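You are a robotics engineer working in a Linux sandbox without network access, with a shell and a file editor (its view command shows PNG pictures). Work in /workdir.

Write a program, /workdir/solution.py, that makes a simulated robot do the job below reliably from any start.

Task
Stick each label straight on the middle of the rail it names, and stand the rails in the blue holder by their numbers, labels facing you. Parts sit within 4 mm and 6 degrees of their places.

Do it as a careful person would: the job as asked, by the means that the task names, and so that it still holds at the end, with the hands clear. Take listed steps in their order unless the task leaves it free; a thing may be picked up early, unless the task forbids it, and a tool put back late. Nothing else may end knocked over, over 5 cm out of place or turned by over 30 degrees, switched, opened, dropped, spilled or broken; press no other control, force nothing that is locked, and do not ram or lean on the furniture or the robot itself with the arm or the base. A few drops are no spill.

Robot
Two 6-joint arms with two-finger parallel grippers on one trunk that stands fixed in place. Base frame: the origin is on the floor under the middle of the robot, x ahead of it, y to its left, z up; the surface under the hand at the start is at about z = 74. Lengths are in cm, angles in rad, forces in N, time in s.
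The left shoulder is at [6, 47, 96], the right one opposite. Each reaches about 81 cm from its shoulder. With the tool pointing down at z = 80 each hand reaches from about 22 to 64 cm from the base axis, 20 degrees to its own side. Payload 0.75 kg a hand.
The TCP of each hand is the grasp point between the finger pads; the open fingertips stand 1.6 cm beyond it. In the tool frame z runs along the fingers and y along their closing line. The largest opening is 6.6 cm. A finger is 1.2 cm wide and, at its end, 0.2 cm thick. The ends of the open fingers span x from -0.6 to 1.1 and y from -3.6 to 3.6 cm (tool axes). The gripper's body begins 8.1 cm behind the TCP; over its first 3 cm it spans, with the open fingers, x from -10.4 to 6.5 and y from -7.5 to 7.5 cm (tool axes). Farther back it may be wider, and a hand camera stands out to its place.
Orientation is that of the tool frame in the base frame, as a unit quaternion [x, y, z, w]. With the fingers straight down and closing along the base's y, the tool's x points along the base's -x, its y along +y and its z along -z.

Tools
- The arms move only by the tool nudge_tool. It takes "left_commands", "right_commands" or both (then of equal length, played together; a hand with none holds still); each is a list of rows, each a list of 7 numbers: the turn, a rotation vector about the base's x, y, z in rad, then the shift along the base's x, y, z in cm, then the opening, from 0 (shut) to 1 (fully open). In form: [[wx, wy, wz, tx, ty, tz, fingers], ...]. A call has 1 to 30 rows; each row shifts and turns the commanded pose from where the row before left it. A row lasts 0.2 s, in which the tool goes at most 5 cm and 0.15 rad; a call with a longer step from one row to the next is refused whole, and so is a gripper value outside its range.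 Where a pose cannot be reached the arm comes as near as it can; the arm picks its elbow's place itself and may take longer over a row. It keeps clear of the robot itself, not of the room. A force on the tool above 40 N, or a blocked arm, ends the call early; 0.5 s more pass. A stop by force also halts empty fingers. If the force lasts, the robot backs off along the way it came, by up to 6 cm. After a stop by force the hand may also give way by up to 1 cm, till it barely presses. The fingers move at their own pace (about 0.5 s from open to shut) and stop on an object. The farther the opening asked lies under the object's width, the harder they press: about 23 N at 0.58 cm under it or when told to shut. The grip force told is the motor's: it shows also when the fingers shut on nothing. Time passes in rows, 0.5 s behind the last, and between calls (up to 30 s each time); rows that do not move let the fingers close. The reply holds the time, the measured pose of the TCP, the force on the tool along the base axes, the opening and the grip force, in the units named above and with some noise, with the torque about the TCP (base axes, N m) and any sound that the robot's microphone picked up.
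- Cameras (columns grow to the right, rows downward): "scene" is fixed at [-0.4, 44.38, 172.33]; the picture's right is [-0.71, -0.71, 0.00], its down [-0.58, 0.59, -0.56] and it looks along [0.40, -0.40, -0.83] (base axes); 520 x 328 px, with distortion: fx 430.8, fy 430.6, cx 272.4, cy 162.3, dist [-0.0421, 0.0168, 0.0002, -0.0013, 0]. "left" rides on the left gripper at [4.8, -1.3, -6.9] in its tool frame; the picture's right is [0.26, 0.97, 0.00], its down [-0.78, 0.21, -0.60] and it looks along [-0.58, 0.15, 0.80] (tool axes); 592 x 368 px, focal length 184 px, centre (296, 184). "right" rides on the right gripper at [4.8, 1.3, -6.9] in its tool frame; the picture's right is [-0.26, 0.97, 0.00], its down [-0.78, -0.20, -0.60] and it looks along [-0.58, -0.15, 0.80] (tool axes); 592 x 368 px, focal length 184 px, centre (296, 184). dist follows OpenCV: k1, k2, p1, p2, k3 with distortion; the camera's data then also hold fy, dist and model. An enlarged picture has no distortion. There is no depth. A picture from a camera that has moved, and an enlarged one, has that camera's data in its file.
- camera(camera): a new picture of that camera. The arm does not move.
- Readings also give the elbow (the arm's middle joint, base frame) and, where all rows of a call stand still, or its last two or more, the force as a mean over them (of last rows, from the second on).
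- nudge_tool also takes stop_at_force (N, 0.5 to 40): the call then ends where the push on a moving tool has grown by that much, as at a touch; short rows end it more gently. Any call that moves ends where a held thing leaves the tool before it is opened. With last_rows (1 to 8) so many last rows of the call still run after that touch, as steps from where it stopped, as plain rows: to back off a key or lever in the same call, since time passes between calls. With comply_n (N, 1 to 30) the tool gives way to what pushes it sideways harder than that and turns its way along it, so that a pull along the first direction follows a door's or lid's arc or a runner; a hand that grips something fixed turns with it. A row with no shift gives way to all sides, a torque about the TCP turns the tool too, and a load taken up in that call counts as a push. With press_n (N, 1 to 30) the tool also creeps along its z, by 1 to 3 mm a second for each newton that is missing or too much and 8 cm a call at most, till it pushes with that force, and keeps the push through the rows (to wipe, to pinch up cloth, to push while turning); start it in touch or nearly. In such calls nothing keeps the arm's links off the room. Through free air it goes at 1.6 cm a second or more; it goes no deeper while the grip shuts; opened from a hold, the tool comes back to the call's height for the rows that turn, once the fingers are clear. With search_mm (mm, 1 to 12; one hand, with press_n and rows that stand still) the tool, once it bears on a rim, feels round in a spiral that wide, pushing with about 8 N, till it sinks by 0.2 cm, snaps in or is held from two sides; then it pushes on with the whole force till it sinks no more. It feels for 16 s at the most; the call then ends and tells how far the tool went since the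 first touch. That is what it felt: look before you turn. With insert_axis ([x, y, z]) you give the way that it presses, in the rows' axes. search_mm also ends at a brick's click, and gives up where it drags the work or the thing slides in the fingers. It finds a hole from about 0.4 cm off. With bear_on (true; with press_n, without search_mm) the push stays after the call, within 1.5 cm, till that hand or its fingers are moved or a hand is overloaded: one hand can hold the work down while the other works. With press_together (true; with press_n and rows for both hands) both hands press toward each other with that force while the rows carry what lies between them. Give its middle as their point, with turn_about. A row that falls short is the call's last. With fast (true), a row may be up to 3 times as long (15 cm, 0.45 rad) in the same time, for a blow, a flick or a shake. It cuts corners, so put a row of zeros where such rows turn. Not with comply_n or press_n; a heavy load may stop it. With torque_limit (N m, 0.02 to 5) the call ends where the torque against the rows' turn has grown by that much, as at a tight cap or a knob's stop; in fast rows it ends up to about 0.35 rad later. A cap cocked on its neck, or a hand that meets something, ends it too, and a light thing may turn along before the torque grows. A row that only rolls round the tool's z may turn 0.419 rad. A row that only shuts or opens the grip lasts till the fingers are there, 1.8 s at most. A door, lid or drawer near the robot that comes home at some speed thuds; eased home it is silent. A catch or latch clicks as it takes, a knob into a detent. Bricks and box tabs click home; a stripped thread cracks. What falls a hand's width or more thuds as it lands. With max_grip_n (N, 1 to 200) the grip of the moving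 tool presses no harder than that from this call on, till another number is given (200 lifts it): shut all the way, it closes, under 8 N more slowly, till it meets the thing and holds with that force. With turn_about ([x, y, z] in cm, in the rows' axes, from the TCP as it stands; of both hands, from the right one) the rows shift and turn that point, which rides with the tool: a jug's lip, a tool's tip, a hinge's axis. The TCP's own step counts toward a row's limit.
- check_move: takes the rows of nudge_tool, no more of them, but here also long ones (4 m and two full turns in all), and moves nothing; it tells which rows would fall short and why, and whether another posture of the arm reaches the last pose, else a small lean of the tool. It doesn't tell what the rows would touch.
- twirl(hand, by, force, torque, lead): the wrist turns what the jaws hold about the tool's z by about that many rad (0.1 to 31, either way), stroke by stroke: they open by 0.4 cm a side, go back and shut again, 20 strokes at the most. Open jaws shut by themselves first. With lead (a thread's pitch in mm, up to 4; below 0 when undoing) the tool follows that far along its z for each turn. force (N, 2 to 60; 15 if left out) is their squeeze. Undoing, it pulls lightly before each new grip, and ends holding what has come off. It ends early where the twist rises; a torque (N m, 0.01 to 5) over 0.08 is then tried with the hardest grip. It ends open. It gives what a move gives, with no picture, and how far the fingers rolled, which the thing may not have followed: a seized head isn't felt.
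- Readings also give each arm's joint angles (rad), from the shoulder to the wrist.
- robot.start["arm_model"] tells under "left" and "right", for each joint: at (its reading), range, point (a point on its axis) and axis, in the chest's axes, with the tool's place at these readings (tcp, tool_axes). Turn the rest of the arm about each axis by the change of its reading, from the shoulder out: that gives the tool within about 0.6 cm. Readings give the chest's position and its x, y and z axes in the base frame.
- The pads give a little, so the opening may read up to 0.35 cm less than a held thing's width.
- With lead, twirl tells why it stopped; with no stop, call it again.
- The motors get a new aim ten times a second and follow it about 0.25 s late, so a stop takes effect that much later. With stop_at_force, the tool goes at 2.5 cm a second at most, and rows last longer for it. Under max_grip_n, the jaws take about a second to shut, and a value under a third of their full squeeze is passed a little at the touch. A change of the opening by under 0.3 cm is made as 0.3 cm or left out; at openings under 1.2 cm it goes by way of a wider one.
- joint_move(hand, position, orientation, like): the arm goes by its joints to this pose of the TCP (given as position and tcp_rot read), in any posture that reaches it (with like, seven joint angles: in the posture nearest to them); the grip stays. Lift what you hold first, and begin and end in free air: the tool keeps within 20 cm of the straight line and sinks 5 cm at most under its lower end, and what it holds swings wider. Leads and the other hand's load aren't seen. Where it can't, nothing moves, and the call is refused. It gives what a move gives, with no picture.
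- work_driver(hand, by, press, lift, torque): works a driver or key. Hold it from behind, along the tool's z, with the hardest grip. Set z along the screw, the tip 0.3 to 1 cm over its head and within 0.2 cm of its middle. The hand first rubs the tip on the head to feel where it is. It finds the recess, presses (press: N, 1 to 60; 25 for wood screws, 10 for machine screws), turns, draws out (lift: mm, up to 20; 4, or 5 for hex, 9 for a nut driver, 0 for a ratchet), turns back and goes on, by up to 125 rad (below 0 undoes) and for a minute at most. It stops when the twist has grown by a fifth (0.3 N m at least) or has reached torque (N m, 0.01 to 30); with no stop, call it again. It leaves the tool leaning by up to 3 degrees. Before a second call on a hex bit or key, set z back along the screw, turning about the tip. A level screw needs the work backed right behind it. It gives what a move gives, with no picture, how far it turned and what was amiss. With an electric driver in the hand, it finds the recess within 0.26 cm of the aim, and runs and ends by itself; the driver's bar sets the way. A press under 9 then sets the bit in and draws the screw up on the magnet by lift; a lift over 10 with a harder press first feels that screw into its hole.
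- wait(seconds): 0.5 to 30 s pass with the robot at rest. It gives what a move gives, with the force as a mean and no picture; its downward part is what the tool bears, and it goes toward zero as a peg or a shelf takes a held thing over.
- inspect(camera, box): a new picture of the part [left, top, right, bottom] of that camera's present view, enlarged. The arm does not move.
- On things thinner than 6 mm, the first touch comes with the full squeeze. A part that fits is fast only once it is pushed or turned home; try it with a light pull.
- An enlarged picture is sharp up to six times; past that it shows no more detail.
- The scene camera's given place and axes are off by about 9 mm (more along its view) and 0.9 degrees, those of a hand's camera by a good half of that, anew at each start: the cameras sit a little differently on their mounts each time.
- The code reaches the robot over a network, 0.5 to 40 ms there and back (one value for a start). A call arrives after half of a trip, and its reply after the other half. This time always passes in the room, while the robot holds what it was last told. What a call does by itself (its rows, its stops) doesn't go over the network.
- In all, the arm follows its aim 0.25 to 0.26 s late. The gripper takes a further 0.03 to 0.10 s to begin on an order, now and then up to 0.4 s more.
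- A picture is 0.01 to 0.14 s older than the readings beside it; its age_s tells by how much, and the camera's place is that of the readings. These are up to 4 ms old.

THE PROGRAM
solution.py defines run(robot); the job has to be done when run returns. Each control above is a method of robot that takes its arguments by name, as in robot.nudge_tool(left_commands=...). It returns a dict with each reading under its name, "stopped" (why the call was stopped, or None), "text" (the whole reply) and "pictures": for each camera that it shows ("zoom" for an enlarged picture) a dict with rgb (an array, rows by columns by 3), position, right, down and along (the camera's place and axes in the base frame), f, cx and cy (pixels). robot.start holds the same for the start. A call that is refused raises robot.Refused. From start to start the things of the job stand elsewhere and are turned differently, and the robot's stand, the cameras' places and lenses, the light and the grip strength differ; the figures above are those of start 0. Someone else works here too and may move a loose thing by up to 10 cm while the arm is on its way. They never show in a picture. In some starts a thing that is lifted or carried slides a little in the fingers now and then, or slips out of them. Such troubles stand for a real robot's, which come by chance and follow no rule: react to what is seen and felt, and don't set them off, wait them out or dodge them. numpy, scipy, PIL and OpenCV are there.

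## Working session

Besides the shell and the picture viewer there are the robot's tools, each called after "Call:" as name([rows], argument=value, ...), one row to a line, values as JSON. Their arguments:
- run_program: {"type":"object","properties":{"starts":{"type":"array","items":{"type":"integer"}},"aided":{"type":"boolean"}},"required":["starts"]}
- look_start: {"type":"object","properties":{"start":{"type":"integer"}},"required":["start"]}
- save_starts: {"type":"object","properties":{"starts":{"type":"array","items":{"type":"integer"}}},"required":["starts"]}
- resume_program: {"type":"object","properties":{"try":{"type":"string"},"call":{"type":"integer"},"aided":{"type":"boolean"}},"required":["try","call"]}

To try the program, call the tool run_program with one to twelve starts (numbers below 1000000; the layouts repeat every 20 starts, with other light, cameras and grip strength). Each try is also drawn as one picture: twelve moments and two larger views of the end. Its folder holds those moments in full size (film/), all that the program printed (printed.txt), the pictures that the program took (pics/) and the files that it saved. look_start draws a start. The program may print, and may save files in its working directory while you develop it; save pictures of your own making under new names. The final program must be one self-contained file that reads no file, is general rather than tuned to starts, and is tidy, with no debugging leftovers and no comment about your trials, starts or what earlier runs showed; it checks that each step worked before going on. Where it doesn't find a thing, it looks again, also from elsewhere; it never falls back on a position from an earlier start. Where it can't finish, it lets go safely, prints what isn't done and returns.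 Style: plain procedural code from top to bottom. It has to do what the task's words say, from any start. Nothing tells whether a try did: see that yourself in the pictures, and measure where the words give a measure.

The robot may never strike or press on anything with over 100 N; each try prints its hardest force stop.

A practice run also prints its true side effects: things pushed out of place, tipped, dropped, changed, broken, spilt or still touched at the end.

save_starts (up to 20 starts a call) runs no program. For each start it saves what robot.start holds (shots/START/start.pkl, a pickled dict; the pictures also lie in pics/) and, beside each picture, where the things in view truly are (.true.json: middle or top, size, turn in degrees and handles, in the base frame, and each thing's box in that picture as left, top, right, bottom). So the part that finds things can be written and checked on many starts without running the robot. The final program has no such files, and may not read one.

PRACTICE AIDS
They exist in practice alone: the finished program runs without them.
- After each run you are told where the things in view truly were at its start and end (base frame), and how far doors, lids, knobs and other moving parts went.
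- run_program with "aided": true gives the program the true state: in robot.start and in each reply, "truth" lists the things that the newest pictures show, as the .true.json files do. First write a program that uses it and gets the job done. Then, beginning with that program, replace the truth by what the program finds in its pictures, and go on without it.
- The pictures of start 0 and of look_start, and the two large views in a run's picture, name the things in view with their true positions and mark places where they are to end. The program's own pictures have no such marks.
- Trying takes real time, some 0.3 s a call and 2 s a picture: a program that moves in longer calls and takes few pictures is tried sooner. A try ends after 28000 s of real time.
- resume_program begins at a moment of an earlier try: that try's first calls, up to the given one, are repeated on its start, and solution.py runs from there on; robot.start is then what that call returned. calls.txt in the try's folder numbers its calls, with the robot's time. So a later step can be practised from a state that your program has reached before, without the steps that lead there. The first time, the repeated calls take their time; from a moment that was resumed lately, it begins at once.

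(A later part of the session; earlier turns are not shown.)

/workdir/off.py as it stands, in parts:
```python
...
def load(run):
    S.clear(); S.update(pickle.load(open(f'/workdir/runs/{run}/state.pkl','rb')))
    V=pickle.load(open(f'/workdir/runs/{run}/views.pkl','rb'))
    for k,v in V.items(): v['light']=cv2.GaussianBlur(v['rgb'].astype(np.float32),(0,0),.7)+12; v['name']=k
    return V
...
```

View /workdir/start0/pics/000_scene.png

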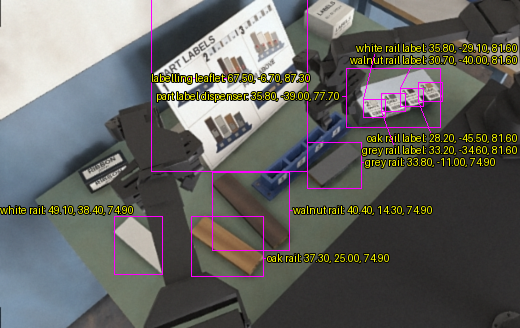

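```bash
cd /workdir && ls runs | tail -20; cat runs/028_start20/log.txt | cut -c1-220 | head -150
```

```text
018_start33
018_start34
018_start35
018_start36
018_start37
018_start38
018_start39
019_start26
020_start37
021_start37
022_start37
023_start39
024_start39
025_start39
026_start39
027_start39
028_start20
028_start21
028_start22
028_start23
[88s #21] [[0.6, 1.2, 0.1, 1.0], [0.0, 2.6, 1.4, 1.4], [1.9, 2.9, 3.6, 0.4], [2.6, 0.1, 2.6, 1.8]] [[-0.3, -0.8, -0.6, 0.0], [0.2, 0.1, -0.4, -1.6], [-2.5, -1.2, -0.6, -0.0], [-0.6, -1.0, -1.5, -0.3]] {'white': 2, 'grey'
[88s #21] pick grey 75
[102s #22] check dispenser [ 0.01 -0.01  0.  ]
[117s #24] print 0.029001057
[129s #25] check grey [-0.   -0.11  0.  ]
[131s #26] check grey [0.04 0.02 0.  ]
[138s #27] end [-0.02 -0.47  0.11] [-25.7   0.3   1. ] ('rail true-est', [-0.49, -0.08], [33.8, -11.0], 'label', [0.08, 0.21, 2.7])
[142s #28] end [0.08 0.2  0.  ] [-24.3  -0.4  -0.8] ('rail true-est', [-0.46, -0.05], [33.8, -11.0], 'label', [0.05, 0.61, 2.7])
[149s #29] end [-0.08 -0.04  0.04] [-19.9  -0.4  -0. ] ('rail true-est', [-0.47, -0.07], [33.8, -11.0], 'label', [-0.04, 0.5, 2.6])
[149s #29] aim [-0.08  0.19] -0.2
[153s #30] end [-0.13 -0.47  0.12] [-4.7  0.1 -0.8] ('rail true-est', [-0.42, -0.05], [33.7, -11.0], 'label', [-0.1, -0.01, 1.9])
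[157s #31] end [-0.07 -0.18  0.06] [-3.3  0.4 -0.5] ('rail true-est', [-0.54, -0.16], [33.7, -11.1], 'label', [-0.01, 0.1, 1.7])
[160s #32] end [-0.11  0.61 -0.14] [-4.3 -1.4 -0.7] ('rail true-est', [-0.55, -0.23], [33.7, -11.0], 'label', [-0.06, 0.8, 1.8])
[164s #32] pull [33.09 -9.68 78.02] [-4.4, -4.7, 2.4] gap 4.83 0.0  
[165s #33] check grey [-0.01  0.25  0.  ]
[167s #33] dab [ 34.24 -11.39  77.72] [-3.5, -4.9, 2.7] gap 4.45 0.1  
[169s #33] dab [ 31.87 -10.98  77.98] [0.8, 0.7, 3.6] gap 4.45 0.0  
[173s #33] dab [ 31.91 -11.06  77.9 ] [1.4, 0.9, 1.8] gap 1.44 0.0  
[175s #33] dab [ 34.08 -11.3   77.83] [-3.6, -3.7, 2.0] gap 1.44 0.1  
[178s #34] LABEL grey [-0.14  0.53] 0.2 ('rail true-est', [-0.53, -0.25], [33.7, -11.2], 'label', [-0.14, 0.59, 0.9])
[178s #34]    TRUE label on rail [ 0.14 -0.59  0.9 ] 180.0 0 [75.8, 75.9] rail [33.7, -11.2, 74.9] -4.0
[186s #35] check grey [0.09 0.13 0.  ]
[189s #36] check grey [-0.   -0.01  0.  ]
[194s #36] shut [ 32.67 -17.46  76.51] [3.6, 2.4, 0.6] gap 5.43 32.5  
[200s #37] slip [-0.03 -0.14  0.4  -0.07 -0.   -0.01]
[204s #38] slip [-0.04 -0.14  0.41 -0.06 -0.   -0.01]
[204s #38] True [-0.152  6.233 -0.268  0.013 -0.006 -0.009]
[206s #38] h 1.2 [ 40.   -18.89  93.79] [0.9, 0.0, 1.6] gap 5.43 33.1  
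[206s #39] slip [-0.04 -0.1   0.4  -0.06 -0.   -0.01]
[206s #39] True [-0.015  5.263 -0.06   0.01   0.001 -0.005]
[207s #39] h 0.5 [ 39.98 -18.87  92.98] [-1.9, -1.5, 1.9] gap 5.43 32.5  
[207s #40] slip [-0.05 -0.14  0.37 -0.06 -0.   -0.01]
[207s #40] True [ 0.015  4.393  0.011 -0.003  0.001  0.005]
[208s #40] h -0.6 [ 40.05 -18.9   92.06] [1.0, 1.1, 1.7] gap 5.43 33.0  
[208s #41] slip [-0.05 -0.15  0.4  -0.07 -0.   -0.01]
[208s #41] True [-0.009  3.469 -0.065 -0.004 -0.006 -0.002]
[208s #41] h -2 [ 40.02 -18.8   90.72] [0.3, 1.5, 1.3] gap 5.43 32.5  
[208s #42] slip [-0.05 -0.13  0.44 -0.07 -0.01 -0.01]
[208s #42] True [-0.117  2.142 -0.003 -0.008  0.001 -0.   ]
[210s #42] h -3.3 [ 40.03 -19.04  89.26] [0.4, 2.4, 2.1] gap 5.43 32.8  
[210s #43] slip [-0.04 -0.15  0.49 -0.08 -0.01 -0.01]
[210s #43] True [ 0.121  0.675 -0.037 -0.007  0.002 -0.001]
[210s #43] h -4.05 [ 39.87 -19.04  88.56] [-2.2, -3.2, 2.9] gap 5.43 32.7  
[210s #44] slip [-0.04 -0.15  0.51 -0.08 -0.01 -0.01]
[210s #44] [ 0.137 -0.008  0.075  0.003 -0.005  0.002]
[213s #44] carry oak left [26. -9.]
[230s #45] check oak [ 0.15  0.13 -0.  ]
[232s #46] check oak [-0.   -0.03 -0.  ]
[234s #46] shut [36.58 24.77 76.68] [-1.5, 2.3, 4.7] gap 5.43 33.1  
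[236s #46] SETBACK the oak rail is not in the fingers
[236s #46]   truth [[36.9, 25.3, 74.9], -81.0, 0]
[242s #47] carry oak left [26. -9.]
[252s #48] check oak [0.07 0.12 0.  ]
[255s #49] check oak [0.04 0.01 0.  ]
[259s #49] shut [36.26 24.98 76.69] [-1.0, -0.2, 2.6] gap 5.43 33.1  
[260s #50] slip [-0.   -0.08 -0.07  0.    0.   -0.  ]
[274s #51] slip [ 0.01 -0.03 -0.06  0.    0.    0.  ]
[279s #52] check oak [ 0.01  0.06 -0.  ]
[279s #52] pick oak 70
[294s #53] check dispenser [ 0.11 -0.02  0.  ]
[305s #55] print 0.048199303
[322s #56] check oak [-0.19 -0.14  0.  ]
[325s #57] check oak [-0.01 -0.02  0.  ]
[334s #58] end [ 0.3   0.53 -0.07] [-14.   -0.9  -2. ] ('rail true-est', [-0.38, -0.02], [26.5, -8.9], 'label', [0.1, 0.7, 2.5])
[338s #59] end [-0.   -0.15  0.07] [-14.5  -2.4  -1.5] ('rail true-est', [-0.41, -0.05], [26.5, -8.9], 'label', [-0.1, 0.3, 2.5])
[344s #60] end [-0.    0.14  0.01] [-11.8  -1.9   0.3] ('rail true-est', [-0.41, -0.06], [26.5, -8.9], 'label', [-0.0, 0.5, 2.4])
[348s #61] end [-0.01 -0.17  0.07] [-15.1  -2.4  -0.6] ('rail true-est', [-0.4, -0.06], [26.5, -8.9], 'label', [-0.0, 0.3, 2.5])
[351s #61] aim [-0.08 -0.31] 3.0
[354s #62] end [-0.13 -0.22  0.09] [ 1.4 -2.7 -0.3] ('rail true-est', [-0.44, -0.06], [26.4, -8.8], 'label', [0.0, 0.0, 1.8])
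[358s #63] end [-0.1  -0.31  0.08] [0.8 0.8 1.3] ('rail true-est', [-0.4, -0.02], [26.4, -9.0], 'label', [0.0, -0.2, 1.6])
[361s #64] end [-0.18  0.38 -0.09] [-3.4 -1.2 -0.4] ('rail true-est', [-0.37, -0.12], [26.3, -8.9], 'label', [-0.2, 0.5, 1.7])
[365s #64] pull [25.62 -6.97 77.97] [-1.9, -7.4, 2.6] gap 4.83 0.1  
[366s #65] check oak [ 0.04 -0.66 -0.01]
[368s #65] dab [26.64 -8.16 77.89] [-2.2, -3.9, 2.3] gap 4.45 0.0  
[370s #65] dab [24.58 -8.12 77.8 ] [-2.6, -4.2, 2.1] gap 4.45 0.0  
[373s #65] dab [24.51 -7.98 77.99] [0.3, 0.4, 3.8] gap 1.44 0.1  
[375s #65] dab [26.81 -8.05 77.91] [-1.8, -4.0, 2.6] gap 1.44 0.1  
[379s #66] LABEL oak [-0.13  0.32] 0.6 ('rail true-est', [-0.42, -0.15], [26.3, -8.0], 'label', [-0.1, 0.3, 1.0])
[379s #66]    TRUE label on rail [-0.11  0.3   1.  ] 1.0 4 [75.8, 76.1] rail [26.3, -8.0, 74.9] 179.0
[387s #67] check oak [0.05 0.08 0.  ]
[390s #68] check oak [-0.03 -0.01  0.  ]
[392s #68] shut [ 25.67 -15.28  76.65] [1.1, 1.2, 2.4] gap 5.43 33.3  
[398s #69] slip [ 0.01  0.1   0.55 -0.01 -0.    0.01]
[403s #70] slip [ 0.01 -0.08  0.8  -0.11 -0.01  0.  ]
[403s #70] True [-0.08   5.805  0.235 -0.095  0.001 -0.007]
[406s #70] h 1.2 [ 39.92 -11.86  96.31] [-0.7, -2.5, 0.4] gap 5.43 33.0  
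[406s #71] slip [ 0.   -0.11  0.82 -0.11 -0.01  0.  ]
[406s #71] True [ 0.126  5.091  0.047 -0.004 -0.004  0.001]
[407s #71] h 0.5 [ 39.95 -11.67  95.76] [-0.7, 0.4, 1.4] gap 5.43 33.1  
[407s #72] slip [-0.   -0.11  0.82 -0.11 -0.01  0.  ]
[407s #72] True [-0.09   4.55   0.001 -0.001  0.003 -0.   ]
[408s #72] h -0.6 [ 39.96 -11.7   94.74] [-0.1, 1.7, 1.7] gap 5.43 32.8  
[408s #73] slip [-0.   -0.12  0.82 -0.11 -0.01  0.  ]
[408s #73] True [-0.049  3.519 -0.012 -0.003  0.     0.   ]
[409s #73] h -2 [ 39.92 -11.77  93.29] [-0.4, 0.5, 1.7] gap 5.43 32.7  
[409s #74] slip [-0.   -0.13  0.82 -0.12 -0.01  0.  ]
[409s #74] True [-0.005  2.069 -0.016  0.     0.002 -0.003]
[410s #74] h -3.3 [ 39.94 -11.85  91.74] [-1.6, -5.4, 2.0] gap 5.43 32.6  
[410s #75] slip [-0.   -0.12  0.83 -0.12 -0.01  0.  ]
[410s #75] True [ 0.083  0.527 -0.027  0.    -0.004 -0.002]
[411s #75] h -4.05 [ 39.94 -11.84  91.11] [-0.6, -0.1, 1.2] gap 5.43 32.5  
[411s #76] slip [-0.   -0.11  0.84 -0.12 -0.01  0.  ]
[411s #76] [ 0.037 -0.088 -0.041  0.003 -0.002 -0.005]
[413s #76] carry white left [26. -9.]
[431s #77] check white [0.12 0.18 0.  ]
[435s #78] check white [ 0.01 -0.03 -0.  ]
[438s #78] shut [48.61 38.05 76.59] [0.5, -0.1, -0.1] gap 5.43 33.0  
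[439s #79] slip [-0.   -0.08  0.06 -0.    0.   -0.  ]
[453s #79] SETBACK the left arm was stopped on its way
[453s #79]   truth [[28.2, -7.7, 74.9], 147.0, 0]
[465s #80] carry white left [26. -9.]
[484s #81] check white [ 0.09  0.05 -0.  ]
[486s #82] check white [ 0.    0.01 -0.  ]
[489s #82] shut [27.79 -7.62 76.6 ] [2.6, -4.3, 5.2] gap 5.43 33.3  
[490s #83] slip [ 0.    0.    0.01 -0.   -0.   -0.  ]
[492s #84] slip [ 0.    0.01  0.02 -0.    0.   -0.  ]
[499s #85] check white [ 0.03 -0.02  0.  ]
[499s #85] pick white 55
[518s #86] check dispenser [-0.1  -0.29 -0.01]
[531s #88] print 0.00401025
[541s #89] check white [-0.2  -0.08  0.  ]
[543s #90] check white [-0.01 -0.03 -0.  ]
[549s #91] end [ 0.25  0.99 -0.22] [-3.1  0.   1. ] ('rail true-est', [-0.37, -0.0], [26.5, -8.9], 'label', [0.1, 1.1, 2.2])
[557s #92] end [-0.26 -0.73  0.17] [-13.9  -0.6  -0.9] ('rail true-est', [-0.34, -0.05], [26.5, -8.8], 'label', [-0.3, -0.2, 2.5])
[560s #93] end [ 0.09  0.08 -0.01] [-5.9 -0.   0.5] ('rail true-est', [-0.37, -0.02], [26.5, -9.0], 'label', [0.1, 0.4, 2.3])
[566s #94] end [-0.02 -0.16  0.04] [-8.7 -0.2 -0.2] ('rail true-est', [-0.4, -0.02], [26.5, -9.0], 'label', [0.0, 0.2, 2.3])
[574s #94] aim [-0.09 -0.63] -0.5
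[577s #95] end [-0.21 -0.81  0.22] [-0.7 -2.4 -2.2] ('rail true-est', [-0.3, -0.0], [26.3, -9.2], 'label', [-0.3, -0.4, 1.7])
[586s #97] pull [25.5  -7.29 78.15] [-2.8, -6.3, 2.2] gap 4.83 0.1  
[586s #98] check white [-0.14 -0.86 -0.03]
[588s #98] dab [26.63 -8.73 78.2 ] [-3.9, -5.7, 2.0] gap 4.45 0.2  
[590s #98] dab [24.62 -8.58 78.21] [1.0, 1.0, 2.8] gap 4.45 0.1  
[594s #98] dab [24.6  -8.64 78.19] [0.8, 0.5, 1.4] gap 1.44 0.0  
[596s #98] dab [26.81 -8.76 77.96] [-0.5, -3.4, 2.0] gap 1.44 0.1  
[600s #99] LABEL white [-0.26 -0.74] -1.0 ('rail true-est', [-0.33, -0.16], [26.1, -7.8], 'label', [-0.29, -0.7, 0.9])
[600s #99]    TRUE label on rail [-0.29 -0.71  0.9 ] -1.0 0 [75.8, 75.9] rail [26.1, -7.8, 74.9] 179.0
[608s #100] check white [ 0.08  0.04 -0.  ]
[613s #101] check white [-0.04 -0.06  0.  ]
[616s #101] shut [ 25.57 -16.58  76.65] [-1.9, -2.5, 5.1] gap 5.43 33.4  
[622s #102] slip [-0.03 -0.03  0.4  -0.06 -0.   -0.01]
[626s #103] slip [-0.04 -0.08  0.44 -0.06 -0.   -0.  ]
[626s #103] True [-0.216  5.89   0.032 -0.008  0.006 -0.001]
[627s #103] h 1.2 [39.92 -4.61 99.4 ] [0.0, 1.1, 0.9] gap 5.43 32.8  
[627s #104] slip [-0.04 -0.07  0.42 -0.06 -0.   -0.  ]
[627s #104] True [ 0.03   5.211 -0.128  0.001  0.     0.001]
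[628s #104] h 0.5 [39.84 -4.57 98.66] [0.6, 0.3, 1.3] gap 5.43 33.1  
[628s #105] slip [-0.04 -0.08  0.43 -0.06 -0.   -0.  ]
[628s #105] True [-0.058  4.467 -0.068  0.008  0.    -0.003]
[629s #105] h -0.6 [39.78 -4.58 97.62] [-1.0, 0.5, 0.6] gap 5.43 33.3  
[629s #106] slip [-0.04 -0.09  0.45 -0.07 -0.01 -0.  ]
```

```bash
cd /workdir && cat off.py an16.py an18.py last.sh tools_montage.py; cat shots/20/pics/*scene*.true.json | head -c 3500; nproc; free -g
```

```text
import glob,sys,pickle,time
exec(''.join(open(f).read() for f in sorted(glob.glob('/workdir/src/[a-z]_*.py'))+['/workdir/src/dev.py']))
def load(run):
    S.clear(); S.update(pickle.load(open(f'/workdir/runs/{run}/state.pkl','rb')))
    V=pickle.load(open(f'/workdir/runs/{run}/views.pkl','rb'))
    for k,v in V.items(): v['light']=cv2.GaussianBlur(v['rgb'].astype(np.float32),(0,0),.7)+12; v['name']=k
    return V
def montage(ims,cols,scale=1,out='v/m1.png'):
    ims=[cv2.resize(i,None,fx=scale,fy=scale,interpolation=cv2.INTER_AREA) for i in ims]; h=max(i.shape[0] for i in ims); w=max(i.shape[1] for i in ims)
    M=np.zeros((h*((len(ims)+cols-1)//cols),w*cols,3),np.uint8)
    for k,i in enumerate(ims): M[k//cols*h:k//cols*h+i.shape[0],k%cols*w:k%cols*w+i.shape[1]]=i
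    cv2.imwrite(out,M)
PAL=np.array([(60,160,60),(30,50,110),(255,255,255),(0,160,255),(130,130,130),(255,60,0),(200,0,200),(0,0,0)],np.uint8)
from off import *
def loadsv(n):
    S.clear(); S.update(pickle.load(open(f'v/sv{n}.pkl','rb')))
    green=cv2.morphologyEx(np.uint8(S['green']>0),cv2.MORPH_OPEN,np.ones((5,5)))
    _, parts, sizes, _ = cv2.connectedComponentsWithStats(green)
    top = np.zeros_like(green)
    cv2.fillConvexPoly(top, cv2.convexHull(cv2.findNonZero(np.uint8(parts == 1 + sizes[1:, 4].argmax()))), 1)
    clutter = top * (1 - green) * (S['other']>0)
    clutter = cv2.morphologyEx(np.uint8(clutter), cv2.MORPH_OPEN, np.ones((9, 9)))
    S["to rim"], S["to clutter"] = (cv2.distanceTransform(m, cv2.DIST_L2, 5) * CELL for m in (top, 1 - clutter))
    S['number']={'walnut':1,'white':2,'oak':3,'grey':4}; S['slot']={'white':0,'grey':1,'walnut':2,'oak':3}; S['label in hand']=None
def plan_img(extra=(),z=4):
    im=np.zeros((GRID.shape[0],GRID.shape[1],3),np.uint8); im[S['to rim']>0]=(60,120,60); im[S['to clutter']==0]=(200,0,200)
    im=cv2.resize(im,None,fx=2,fy=2,interpolation=cv2.INTER_NEAREST)
    px=lambda P:np.int32((np.atleast_2d(P)[:,:2]-GRID[0,0])*4)
    col=dict(grey=(130,130,130),oak=(0,160,255),white=(255,255,255),walnut=(30,50,110),holder=(255,60,0),dispenser=(200,255,255))
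    cv2.line(im,tuple(px([18,-60])[0]),tuple(px([18,60])[0]),(0,0,0),1)
    for h in HANDS: cv2.circle(im,tuple(px(SHOULDER[h])[0]),8,(0,0,255),-1)
    for n in S['where']:
        for B,half in shape(n): cv2.fillConvexPoly(im,cv2.convexHull(px(apply(pose(n)@B,corners(half)))),col[n])
    for n,T in extra:
        cv2.polylines(im,[cv2.convexHull(px(apply(T,corners(shape(n)[0][1]))))],True,col[n],1); cv2.circle(im,tuple(px(apply(T,(0,RAIL_LENGTH[n]/2-2,0)))[0]),3,col[n],-1)
    return np.ascontiguousarray(im[100:,:300].transpose(1,0,2)[::-1,::-1])
if __name__=='__main__':
    ims=[]
    for n in range(20,40):
        loadsv(n); im=plan_img(); cv2.putText(im,str(n-20),(5,20),0,.7,(0,255,255),2); ims.append(im)
        out=[]
        for k in range(4):
            s=''
            for p in (50,55,60,65,70,75):
                f=lambda y,z,g: place('dispenser')@label_slot(k)@shift(0,y,z)@pointing(np.pi/2,rad(p),np.pi/2)@shift(*-(TIP-[0,g/2,0]))
                c=min(passage('right',[f(-4.5,4,2.6),f(-3.8,-.5,2.6),f(-2.75,-.5,2.6)],room(),2.6),passage('right',[f(-2.65,.3,0),f(-.5,3.5,0),f(0,9,0)],room(),0))
                s+='#' if c>.6 else '+' if c>0 else '-' if c>-9 else '.'
            out.append(s)
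        print(n-20,place('dispenser')[:2,3].round(0),np.degrees(value('dispenser')[2]).round(0),*out)
    montage(ims,4,.75)
from an16 import *
from multiprocessing import Pool
def sim(n,perturb=0):
    loadsv(20+n%20); log=[]; extra=[]; t0=time.time(); im0=None
    rng=np.random.default_rng(n)
    if n>=20:
        for name in RAIL_LENGTH:
            v=value(name).copy()
            for _ in range(100):
                a=rng.uniform(0,6.3); r=rng.uniform(3,10); value(name)[:]=v+[r*np.cos(a),r*np.sin(a),rng.uniform(-.5,.5)]
                b=rail_balls(name,place(name))
                if room_around(b,room([name])).min()>.7 and on_map('to rim',b).min()>1: break
            else: value(name)[:]=v
    x0=S['x'].copy(); todo=list(RAIL_LENGTH); fails=0
    log.append(str([plan_pick(k) for k in S['slot']]))
    while todo and fails<len(todo):
        name=todo[0]; gs=end_grasps(name); s=name[:3]+':'
        both=lambda T: can_label(name,T) and plan_standing(name,T,gs)
        lab=lambda T: can_label(name,T); st=lambda T: plan_standing(name,T,gs); labelled=name in S['on rail']
        for k in range(6):
            if labelled:
                if p:=st(place(name)): s+='*'+p[0][0]+str(p[3]); S['where'][name]='holder'; todo.pop(0); fails=0; break
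                p=plan_carry(name,st,None)
            else:
                Ts=directions(name,place(name))
                T=next((T for T in Ts if both(T)),None); p=None
                if T is None and not (p:=plan_carry(name,both,800)): T=next((T for T in Ts if lab(T)),None)
                if T is not None: set_place(name,T); labelled=True; S['on rail'][name]=ON_FACE; s+='#'; continue
                p=p or plan_carry(name,lab)
            if not p: s+='NONE'; todo.append(todo.pop(0)); fails+=1; break
            s+=p[0][0].upper()+('d' if len(p[2])>1 else ''); set_place(name,p[3]); extra.append((name,p[3]))
        log.append(s)
    S['x'][:len(x0)]=x0; S['where']={k:'table' for k in S['where']}
    im=plan_img(extra); cv2.putText(im,str(n),(5,20),0,.7,(0,255,255),2)
    return f"{n} {' '.join(log)} {'FAILED' if todo else ''} {time.time()-t0:.0f}s",im
if __name__=='__main__':
    cv2.setNumThreads(0)
    with Pool() as p: R=p.map(sim,range(int(sys.argv[1]),int(sys.argv[2])),1)
    for s,_ in R: print(s)
    montage([r[1] for r in R],4,.75)
d=$(ls -d runs/* | tail -1); c=$1; s=$2; shift 2; python3 tools_montage.py v/m1.png $c $s $(for n in "$@"; do echo $d/$n.png; done); echo $d; tail -1 $d/calls.txt
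import sys, cv2, numpy as np
def montage(files, out, cols=3, scale=1.0):
    ims=[cv2.imread(f) for f in files]
    ims=[cv2.resize(i,None,fx=scale,fy=scale,interpolation=cv2.INTER_CUBIC if scale>1 else cv2.INTER_AREA) for i in ims]
    h=max(i.shape[0] for i in ims); w=max(i.shape[1] for i in ims)
    rows=(len(ims)+cols-1)//cols
    M=np.zeros((rows*h,cols*w,3),np.uint8)
    for k,i in enumerate(ims):
        cv2.putText(i,files[k][-28:],(3,12),0,0.4,(0,255,255),1)
        M[k//cols*h:k//cols*h+i.shape[0],k%cols*w:k%cols*w+i.shape[1]]=i
    cv2.imwrite(out,M)
if __name__=='__main__':
    montage(sys.argv[4:],sys.argv[1],int(sys.argv[2]),float(sys.argv[3]))
2
               total        used        free      shared  buff/cache   available
Mem:               3           0           3           0           0           3
Swap:              0           0           0cat: 'shots/20/pics/*scene*.true.json': No such file or directory
```

```bash
cd /workdir && ls shots | head -30; ls shots/0 shots/0/pics 2>/dev/null; python3 - <<'E'
import json,glob
f=glob.glob('shots/0/pics/*scene*.true.json')
print(f)
d=json.load(open(f[0]))
for t in (d if isinstance(d,list) else d['things']): print(t)
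E
```

```text
0
1
10
11
12
13
14
15
16
17
18
19
2
3
4
5
6
7
8
9
shots/0:
pics
start.pkl

shots/0/pics:
000_left.json
000_left.png
000_left.true.json
000_right.json
000_right.png
000_right.true.json
000_scene.json
000_scene.png
000_scene.true.json
['shots/0/pics/000_scene.true.json']
{'name': 'walnut rail', 'centre': [40.4, 14.3, 74.9], 'size': [5.5, 24.0, 1.8], 'yaw': -94.0, 'tilt': 0, 'foot_top_z': [74.0, 75.8], 'box': [212, 172, 289, 250]}
{'name': 'walnut rail label', 'centre': [30.7, -40.0, 81.6], 'size': [4.0, 6.0, 0.0], 'yaw': -115.0, 'tilt': 0, 'foot_top_z': [81.5, 81.6], 'box': [400, 88, 423, 106]}
{'name': 'white rail', 'centre': [49.1, 38.4, 74.9], 'size': [5.5, 21.0, 1.8], 'yaw': -83.0, 'tilt': 0, 'foot_top_z': [74.0, 75.8], 'box': [114, 216, 162, 274]}
{'name': 'white rail label', 'centre': [35.8, -29.1, 81.6], 'size': [4.0, 6.0, 0.0], 'yaw': -115.0, 'tilt': 0, 'foot_top_z': [81.5, 81.6], 'box': [363, 99, 385, 117]}
{'name': 'oak rail', 'centre': [37.3, 25.0, 74.9], 'size': [5.5, 18.0, 1.8], 'yaw': -81.0, 'tilt': 0, 'foot_top_z': [74.0, 75.8], 'box': [191, 216, 263, 276]}
{'name': 'oak rail label', 'centre': [28.2, -45.5, 81.6], 'size': [4.0, 6.0, 0.0], 'yaw': -115.0, 'tilt': 0, 'foot_top_z': [81.5, 81.6], 'box': [418, 82, 442, 101]}
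{'name': 'grey rail', 'centre': [33.8, -11.0, 74.9], 'size': [5.5, 15.0, 1.8], 'yaw': -5.0, 'tilt': 0, 'foot_top_z': [74.0, 75.8], 'box': [307, 142, 361, 188]}
{'name': 'grey rail label', 'centre': [33.2, -34.6, 81.6], 'size': [4.0, 6.0, 0.0], 'yaw': -115.0, 'tilt': 0, 'foot_top_z': [81.5, 81.6], 'box': [381, 93, 405, 111]}
{'name': 'labelling leaflet', 'centre': [67.5, -6.7, 87.3], 'size': [42.0, 19.3, 26.5], 'yaw': -85.0, 'tilt': 0, 'foot_top_z': [74.0, 100.5], 'box': [151, -9, 307, 171]}
{'name': 'part label dispenser', 'centre': [35.8, -39.0, 77.7], 'size': [25.0, 9.5, 7.5], 'yaw': -115.0, 'tilt': 0, 'foot_top_z': [74.0, 81.5], 'box': [346, 68, 440, 127]}
```

```bash
cd /workdir && ls runs/027_start39 | head -80; cat runs/027_start39/log.txt | cut -c1-200
```

```text
001.jpg
002.jpg
003.jpg
004.jpg
005.jpg
006.jpg
007.jpg
008.jpg
009.jpg
010.jpg
011.jpg
012.jpg
013.jpg
014.jpg
015.jpg
016.jpg
017.jpg
018.jpg
019.jpg
020.jpg
021.jpg
022.jpg
023.jpg
024.jpg
025.jpg
026.jpg
calls.txt
film
film.png
notes.txt
pics
printed.txt
solution.py
state.pkl
views.pklcat: runs/027_start39/log.txt: No such file or directory
```

```bash
cd /workdir && ls runs/026_start39 runs/025_start39 runs/024_start39 | head -120; cat runs/026_start39/printed.txt | cut -c1-200 | head -60; sed -n '/^def run(robot)/,$p' runs/026_start39/solution.py | tail -40
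```

```text
runs/024_start39:
001.jpg
002.jpg
003.jpg
004.jpg
005.jpg
006.jpg
007.jpg
calls.txt
film
film.png
notes.txt
pics
printed.txt
solution.py
state.pkl
views.pkl
z01.png
z01s.png
z02.png
z02s.png
z03.png
z03s.png
z04.png
z04s.png
z05.png
z05s.png
z06.png
z06s.png
z07.png
z07s.png
z08.png
z08s.png
z09.png
z09s.png
z10.png
z10s.png
z11.png
z11s.png
z12.png
z12s.png

runs/025_start39:
001.jpg
002.jpg
003.jpg
004.jpg
005.jpg
006.jpg
007.jpg
008.jpg
009.jpg
010.jpg
011.jpg
012.jpg
013.jpg
014.jpg
015.jpg
calls.txt
film
film.png
notes.txt
pics
printed.txt
solution.py
state.pkl
views.pkl
z01.png
z01s.png
z02.png
z02s.png
z03.png
z03s.png
z04.png
z04s.png
z05.png
z05s.png
z06.png
z06s.png
z07.png
z07s.png
z08.png
z08s.png
z09.png
z09s.png
z10.png
z10s.png
z11.png
z11s.png
z12.png
z12s.png

runs/026_start39:
001.jpg
002.jpg
003.jpg
004.jpg
005.jpg
006.jpg
007.jpg
008.jpg
009.jpg
010.jpg
011.jpg
012.jpg
013.jpg
014.jpg
015.jpg
016.jpg
017.jpg
018.jpg
019.jpg
020.jpg
021.jpg
022.jpg
023.jpg
024.jpg
025.jpg
026.jpg
027.jpg
[88s #0] carry grey right [ 38. -24.]
[104s #1] check grey [0.13 0.08 0.  ]
[106s #2] check grey [0.01 0.01 0.  ]
[108s #2] shut [ 34.02 -15.57  76.51] [1.7, 0.8, 4.0] gap 5.42 32.7  
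[109s #3] slip [ 0.01 -0.09  0.08 -0.   -0.   -0.  ]
[112s #4] slip [ 0.01 -0.04  0.08 -0.01 -0.   -0.  ]
[116s #5] check grey [-0.04 -0.09 -0.  ]
[116s #5] pick grey 65
[124s #6] check dispenser [ 0.02 -0.13 -0.  ]
[138s #8] zoom 1 peeled
[138s #8] print 0.013950912
[152s #9] check grey [-0.09 -0.03 -0.  ]
[156s #10] check grey [ 0.   -0.03 -0.  ]
[164s #11] end [ 0.07 -0.11  0.04] [-20.5   0.    0.4]
[164s #11] zoom 2 touch
[166s #12] end [-0.04  0.02  0.01] [-22.    0.1  -0. ]
[166s #12] zoom 3 touch
[166s #12] aim [-0.11  0.15] -0.5
[167s #13] end [-0.17 -0.23  0.05] [-22.9   0.4   0. ]
[168s #14] end [ 0.04 -0.09  0.04] [-10.    0.6  -0.7]
[169s #15] end [ 0.03 -0.23  0.07] [-4.7  0.5 -0.7]
[170s #16] end [ 0.03 -0.23  0.07] [-5.   0.4 -0.9]
[176s #16] zoom 4 pin
[176s #16] pull [ 38.1  -22.81  77.81] [-6.0, -3.7, 4.4] gap 2.38 0.0  
[177s #16] pull [ 38.14 -22.49  77.88] [-4.5, -4.1, 6.1] gap 3.6 0.4  
[178s #16] pull [ 38.2  -21.97  78.03] [-1.6, -2.8, 3.1] gap 4.79 0.3  
[179s #16] pull [ 37.96 -21.93  80.11] [-0.6, 0.1, -3.7] gap 4.77 0.1  
[179s #16] zoom 5 let go
[179s #17] check grey [-0.1   0.71 -0.  ]
[181s #17] dab [ 39.22 -24.18  77.59] [-3.2, -1.8, 3.0] gap 4.37 0.1  
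[184s #17] dab [ 36.93 -24.28  77.59] [-2.5, -1.9, 2.2] gap 4.37 0.0  
[187s #17] dab [ 37.   -24.21  77.69] [0.3, 0.8, 1.7] gap 1.37 0.1  
[189s #17] dab [ 39.19 -24.26  77.59] [-3.2, -1.8, 2.4] gap 1.37 0.1  
[193s #18] zoom 6 done
[193s #18] LABEL grey [0.01 0.33] -1.2
[193s #18]    TRUE label on rail [0.  0.3 0.9] -2.0 0 [75.8, 75.9] rail [38.1, -23.9, 74.9] 180.0
[199s #19] check grey [0.01 0.02 0.  ]
[201s #20] check grey [-0.02  0.01  0.  ]
[204s #20] shut [ 38.36 -29.58  76.59] [-1.1, -0.2, 3.7] gap 5.42 33.3  
[210s #21] slip [ 0.01 -0.    0.26 -0.03 -0.01  0.  ]
[215s #22] slip [ 0.01  0.05  0.27 -0.02 -0.01  0.  ]
[215s #22] True [-0.241  6.11  -0.213  0.014  0.007 -0.002]
[216s #22] h 1.2 [ 50.73 -33.71  93.45] [2.2, 0.8, -4.3] gap 5.42 32.7  
[216s #23] slip [ 0.    0.01  0.24 -0.02 -0.01  0.  ]
[216s #23] True [ 0.036  5.174  0.02  -0.003 -0.003  0.001]
[219s #23] h 0.5 [ 50.78 -33.72  92.7 ] [2.0, 1.5, -6.8] gap 5.42 33.0  
[219s #24] slip [ 0.    0.01  0.25 -0.02 -0.01  0.  ]
[219s #24] True [ 0.06   4.432 -0.038 -0.    -0.001  0.004]
[220s #24] h -0.6 [ 50.8  -33.69  91.84] [-1.0, 0.0, 3.1] gap 5.42 32.7  
[220s #25] slip [ 0.01 -0.    0.26 -0.03 -0.01  0.  ]
[220s #25] True [-0.023  3.561 -0.053 -0.006 -0.003 -0.005]
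[221s #25] h -2 [ 50.79 -33.78  90.38] [-0.8, -0.6, 2.6] gap 5.42 33.3  
[221s #26] slip [ 0.01 -0.01  0.32 -0.04 -0.01  0.  ]
[221s #26] True [ 0.094  2.114 -0.069 -0.004 -0.005 -0.001]
[222s #26] h -3.3 [ 50.71 -33.76  89.09] [0.3, 0.3, 2.8] gap 5.42 33.3  
[222s #27] slip [ 0.01 -0.01  0.34 -0.04 -0.01  0.  ]
[222s #27] True [ 0.052  0.836 -0.007 -0.    -0.002 -0.003]
[223s #27] h -4.05 [ 50.63 -33.64  88.22] [-2.4, -0.8, 2.8] gap 5.42 32.9  
[223s #28] slip [ 0.01  0.    0.35 -0.04 -0.01  0.  ]
[223s #28] [-0.066 -0.011  0.069  0.003  0.006 -0.001]
def run(robot):
    restore(robot,'023_start39'); DEV['zoom']=1
    try:
        for name in ('grey',):
            for k in range(4):
                if S['where'].get(name)!='holder': advance(name)
    finally: dump()
```

```bash
cd /workdir && d=runs/026_start39; python3 tools_montage.py v/m1.png 4 0.6 $d/z01.png $d/z01s.png $d/z03.png $d/z03s.png $d/z04.png $d/z04s.png $d/z05.png $d/z05s.png $d/z06.png $d/z06s.png $d/014.jpg $d/016.jpg; python3 -c "
import cv2;print(cv2.imread('v/m1.png').shape)"
```

```text
(663, 1420, 3)
```

View /workdir/v/m1.png

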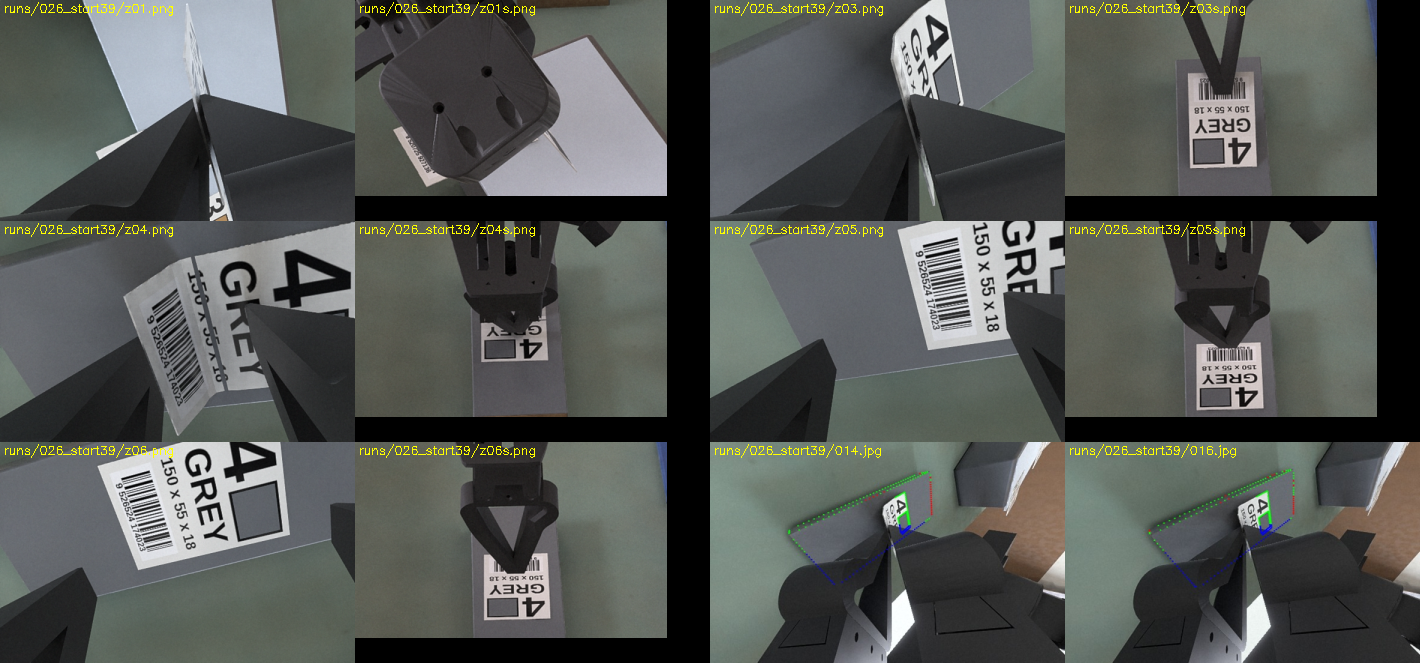

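```bash
cd /workdir && head -60 runs/028_start23/log.txt | cut -c1-200; grep -n -E "^0(2[7-9]|3[0-9])" runs/028_start23/notes.txt; python3 tools_montage.py v/m1.png 3 0.9 runs/028_start23/031.jpg runs/028_start23/032.jpg runs/028_start23/035.jpg runs/028_start20/091.jpg runs/028_start20/092.jpg runs/028_start20/095.jpg runs/028_start20/096.jpg runs/028_start20/097.jpg runs/028_start20/064.jpg
```

```text
[91s #21] [[1.3, 2.4, 0.3, 2.1], [0.1, 2.5, 1.5, 1.3], [2.0, 2.8, 3.6, 0.3], [2.7, 0.2, 2.6, 1.9]] [[-0.7, -1.6, -1.2, 0.0], [0.3, 0.1, -0.3, -1.7], [-2.6, -1.3, -0.6, 0.1], [-0.5, -0.9, -1.7, -0.3]] 
[91s #21] carry grey right [ 36. -21.]
[104s #22] check grey [-0.06  0.02  0.  ]
[106s #23] check grey [-0.06  0.06  0.  ]
[108s #23] shut [ 36.46 -16.88  76.57] [0.8, 1.6, 7.0] gap 5.42 33.0  
[110s #24] slip [-0.    0.02 -0.01 -0.02 -0.    0.  ]
[118s #25] slip [-0.    0.01  0.03 -0.01 -0.   -0.  ]
[122s #26] check grey [-0.07  0.07  0.  ]
[122s #26] pick grey 70
[128s #27] check dispenser [-0.02 -0.02 -0.  ]
[140s #29] print 0.04152917
[146s #30] check grey [-0.03 -0.03 -0.  ]
[150s #31] check grey [ 0.02 -0.2   0.  ]
[154s #32] rail not seen
[154s #32] SETBACK can't see the grey label in the fingers
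[154s #32]   truth [[35.9, -20.9, 74.9], -75.0, 0]
[157s #33] check grey [-0.03  0.2  -0.  ]
[159s #34] check grey [ 0.02 -0.06  0.  ]
[163s #35] rail not seen
[163s #35] SETBACK can't see the grey label in the fingers
[163s #35]   truth [[35.9, -20.9, 74.9], -75.0, 0]
[166s #36] check grey [-0.03  0.06 -0.  ]
[168s #37] check grey [-0.02 -0.05  0.  ]
[173s #38] end [-0.02  0.41 -0.05] [-16.8  -0.5  -0.7] ('rail true-est', [0.09, 0.31], [35.9, -20.9], 'label', [0.01, 0.82, 2.4])
[179s #39] rail not seen
[179s #39] SETBACK can't see the grey label in the fingers
[179s #39]   truth [[35.9, -20.9, 74.9], -75.0, 0]
[182s #40] check grey [0.   0.07 0.  ]
[187s #41] check grey [-0.02 -0.05  0.  ]
[190s #42] rail not seen
[190s #42] SETBACK can't see the grey label in the fingers
[190s #42]   truth [[35.9, -20.9, 74.9], -75.0, 0]
[193s #43] check grey [ 0.01  0.05 -0.  ]
[195s #44] check grey [-0.01 -0.06 -0.  ]
[197s #45] end [ 0.02  0.46 -0.06] [-16.1  -0.5  -0.5] ('rail true-est', [0.13, 0.4], [35.9, -20.9], 'label', [0.01, 0.82, 2.4])
[203s #46] rail not seen
[203s #46] SETBACK can't see the grey label in the fingers
[203s #46]   truth [[35.9, -20.9, 74.9], -75.0, 0]
[207s #47] check grey [0.04 0.14 0.  ]
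[209s #48] check grey [ 0.02 -0.02 -0.  ]
[212s #49] end [ 0.12  0.57 -0.07] [-14.1  -0.8  -0.8] ('rail true-est', [0.11, 0.32], [35.9, -20.9], 'label', [0.16, 0.99, 2.4])
[220s #50] rail not seen
[220s #50] SETBACK can't see the grey label in the fingers
[220s #50]   truth [[35.9, -20.9, 74.9], -75.0, 0]
[221s #50] carry oak left [34. -9.]
[245s #52] check oak [0.06 0.05 0.  ]
[262s #54] check oak [-0.04 -0.05  0.  ]
[271s #54] shut [38.48  8.55 76.63] [7.9, -7.6, 0.6] gap 5.43 32.8  
[272s #55] slip [ 0.   -0.11 -0.13  0.   -0.    0.  ]
[282s #56] slip [ 0.   -0.08 -0.13  0.    0.   -0.  ]
[289s #57] check oak [-0.09  0.02  0.  ]
[289s #57] pick oak 65
[303s #58] check dispenser [-0.02  0.01  0.  ]
[317s #60] print 0.02660168
[322s #61] check oak [ 0.02 -0.23 -0.  ]
[325s #62] check oak [ 0.08 -0.07 -0.  ]
[329s #63] end [-0.36  0.87 -0.2 ] [-0.3  0.4  2.5] ('rail true-est', [-0.04, 0.36], [33.8, -9.0], 'label', [-0.17, 0.99, 2.4])
[331s #64] end [-0.12 -0.14  0.06] [-1.5 -1.   0.5] ('rail true-est', [-0.06, 0.48], [33.8, -9.0], 'label', [0.07, 0.12, 2.4])
[335s #65] end [-0.07 -0.08  0.03] [-1.1  1.6  2.2] ('rail true-est', [0.04, 0.39], [33.8, -8.9], 'label', [0.04, 0.22, 2.4])
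[338s #66] end [ 0.03 -0.05  0.03] [-0.9  2.   0.3] ('rail true-est', [0.04, 0.37], [33.8, -8.9], 'label', [0.02, 0.32, 2.4])
73:027 dispenser ok 391 0.96
74:028 dispenser ok 305 0.96
75:030 grey ok 137 0.80
76:031 grey ok 100 0.88
77:032 grey NO 99 0.90
78:033 grey ok 160 0.89
79:034 grey ok 107 0.94
80:035 grey NO 100 0.93
81:036 grey ok 146 0.81
82:037 grey ok 105 0.92
83:038 grey ok 100 0.91
84:038 label ok 81 1.00
85:039 grey NO 105 0.95
```

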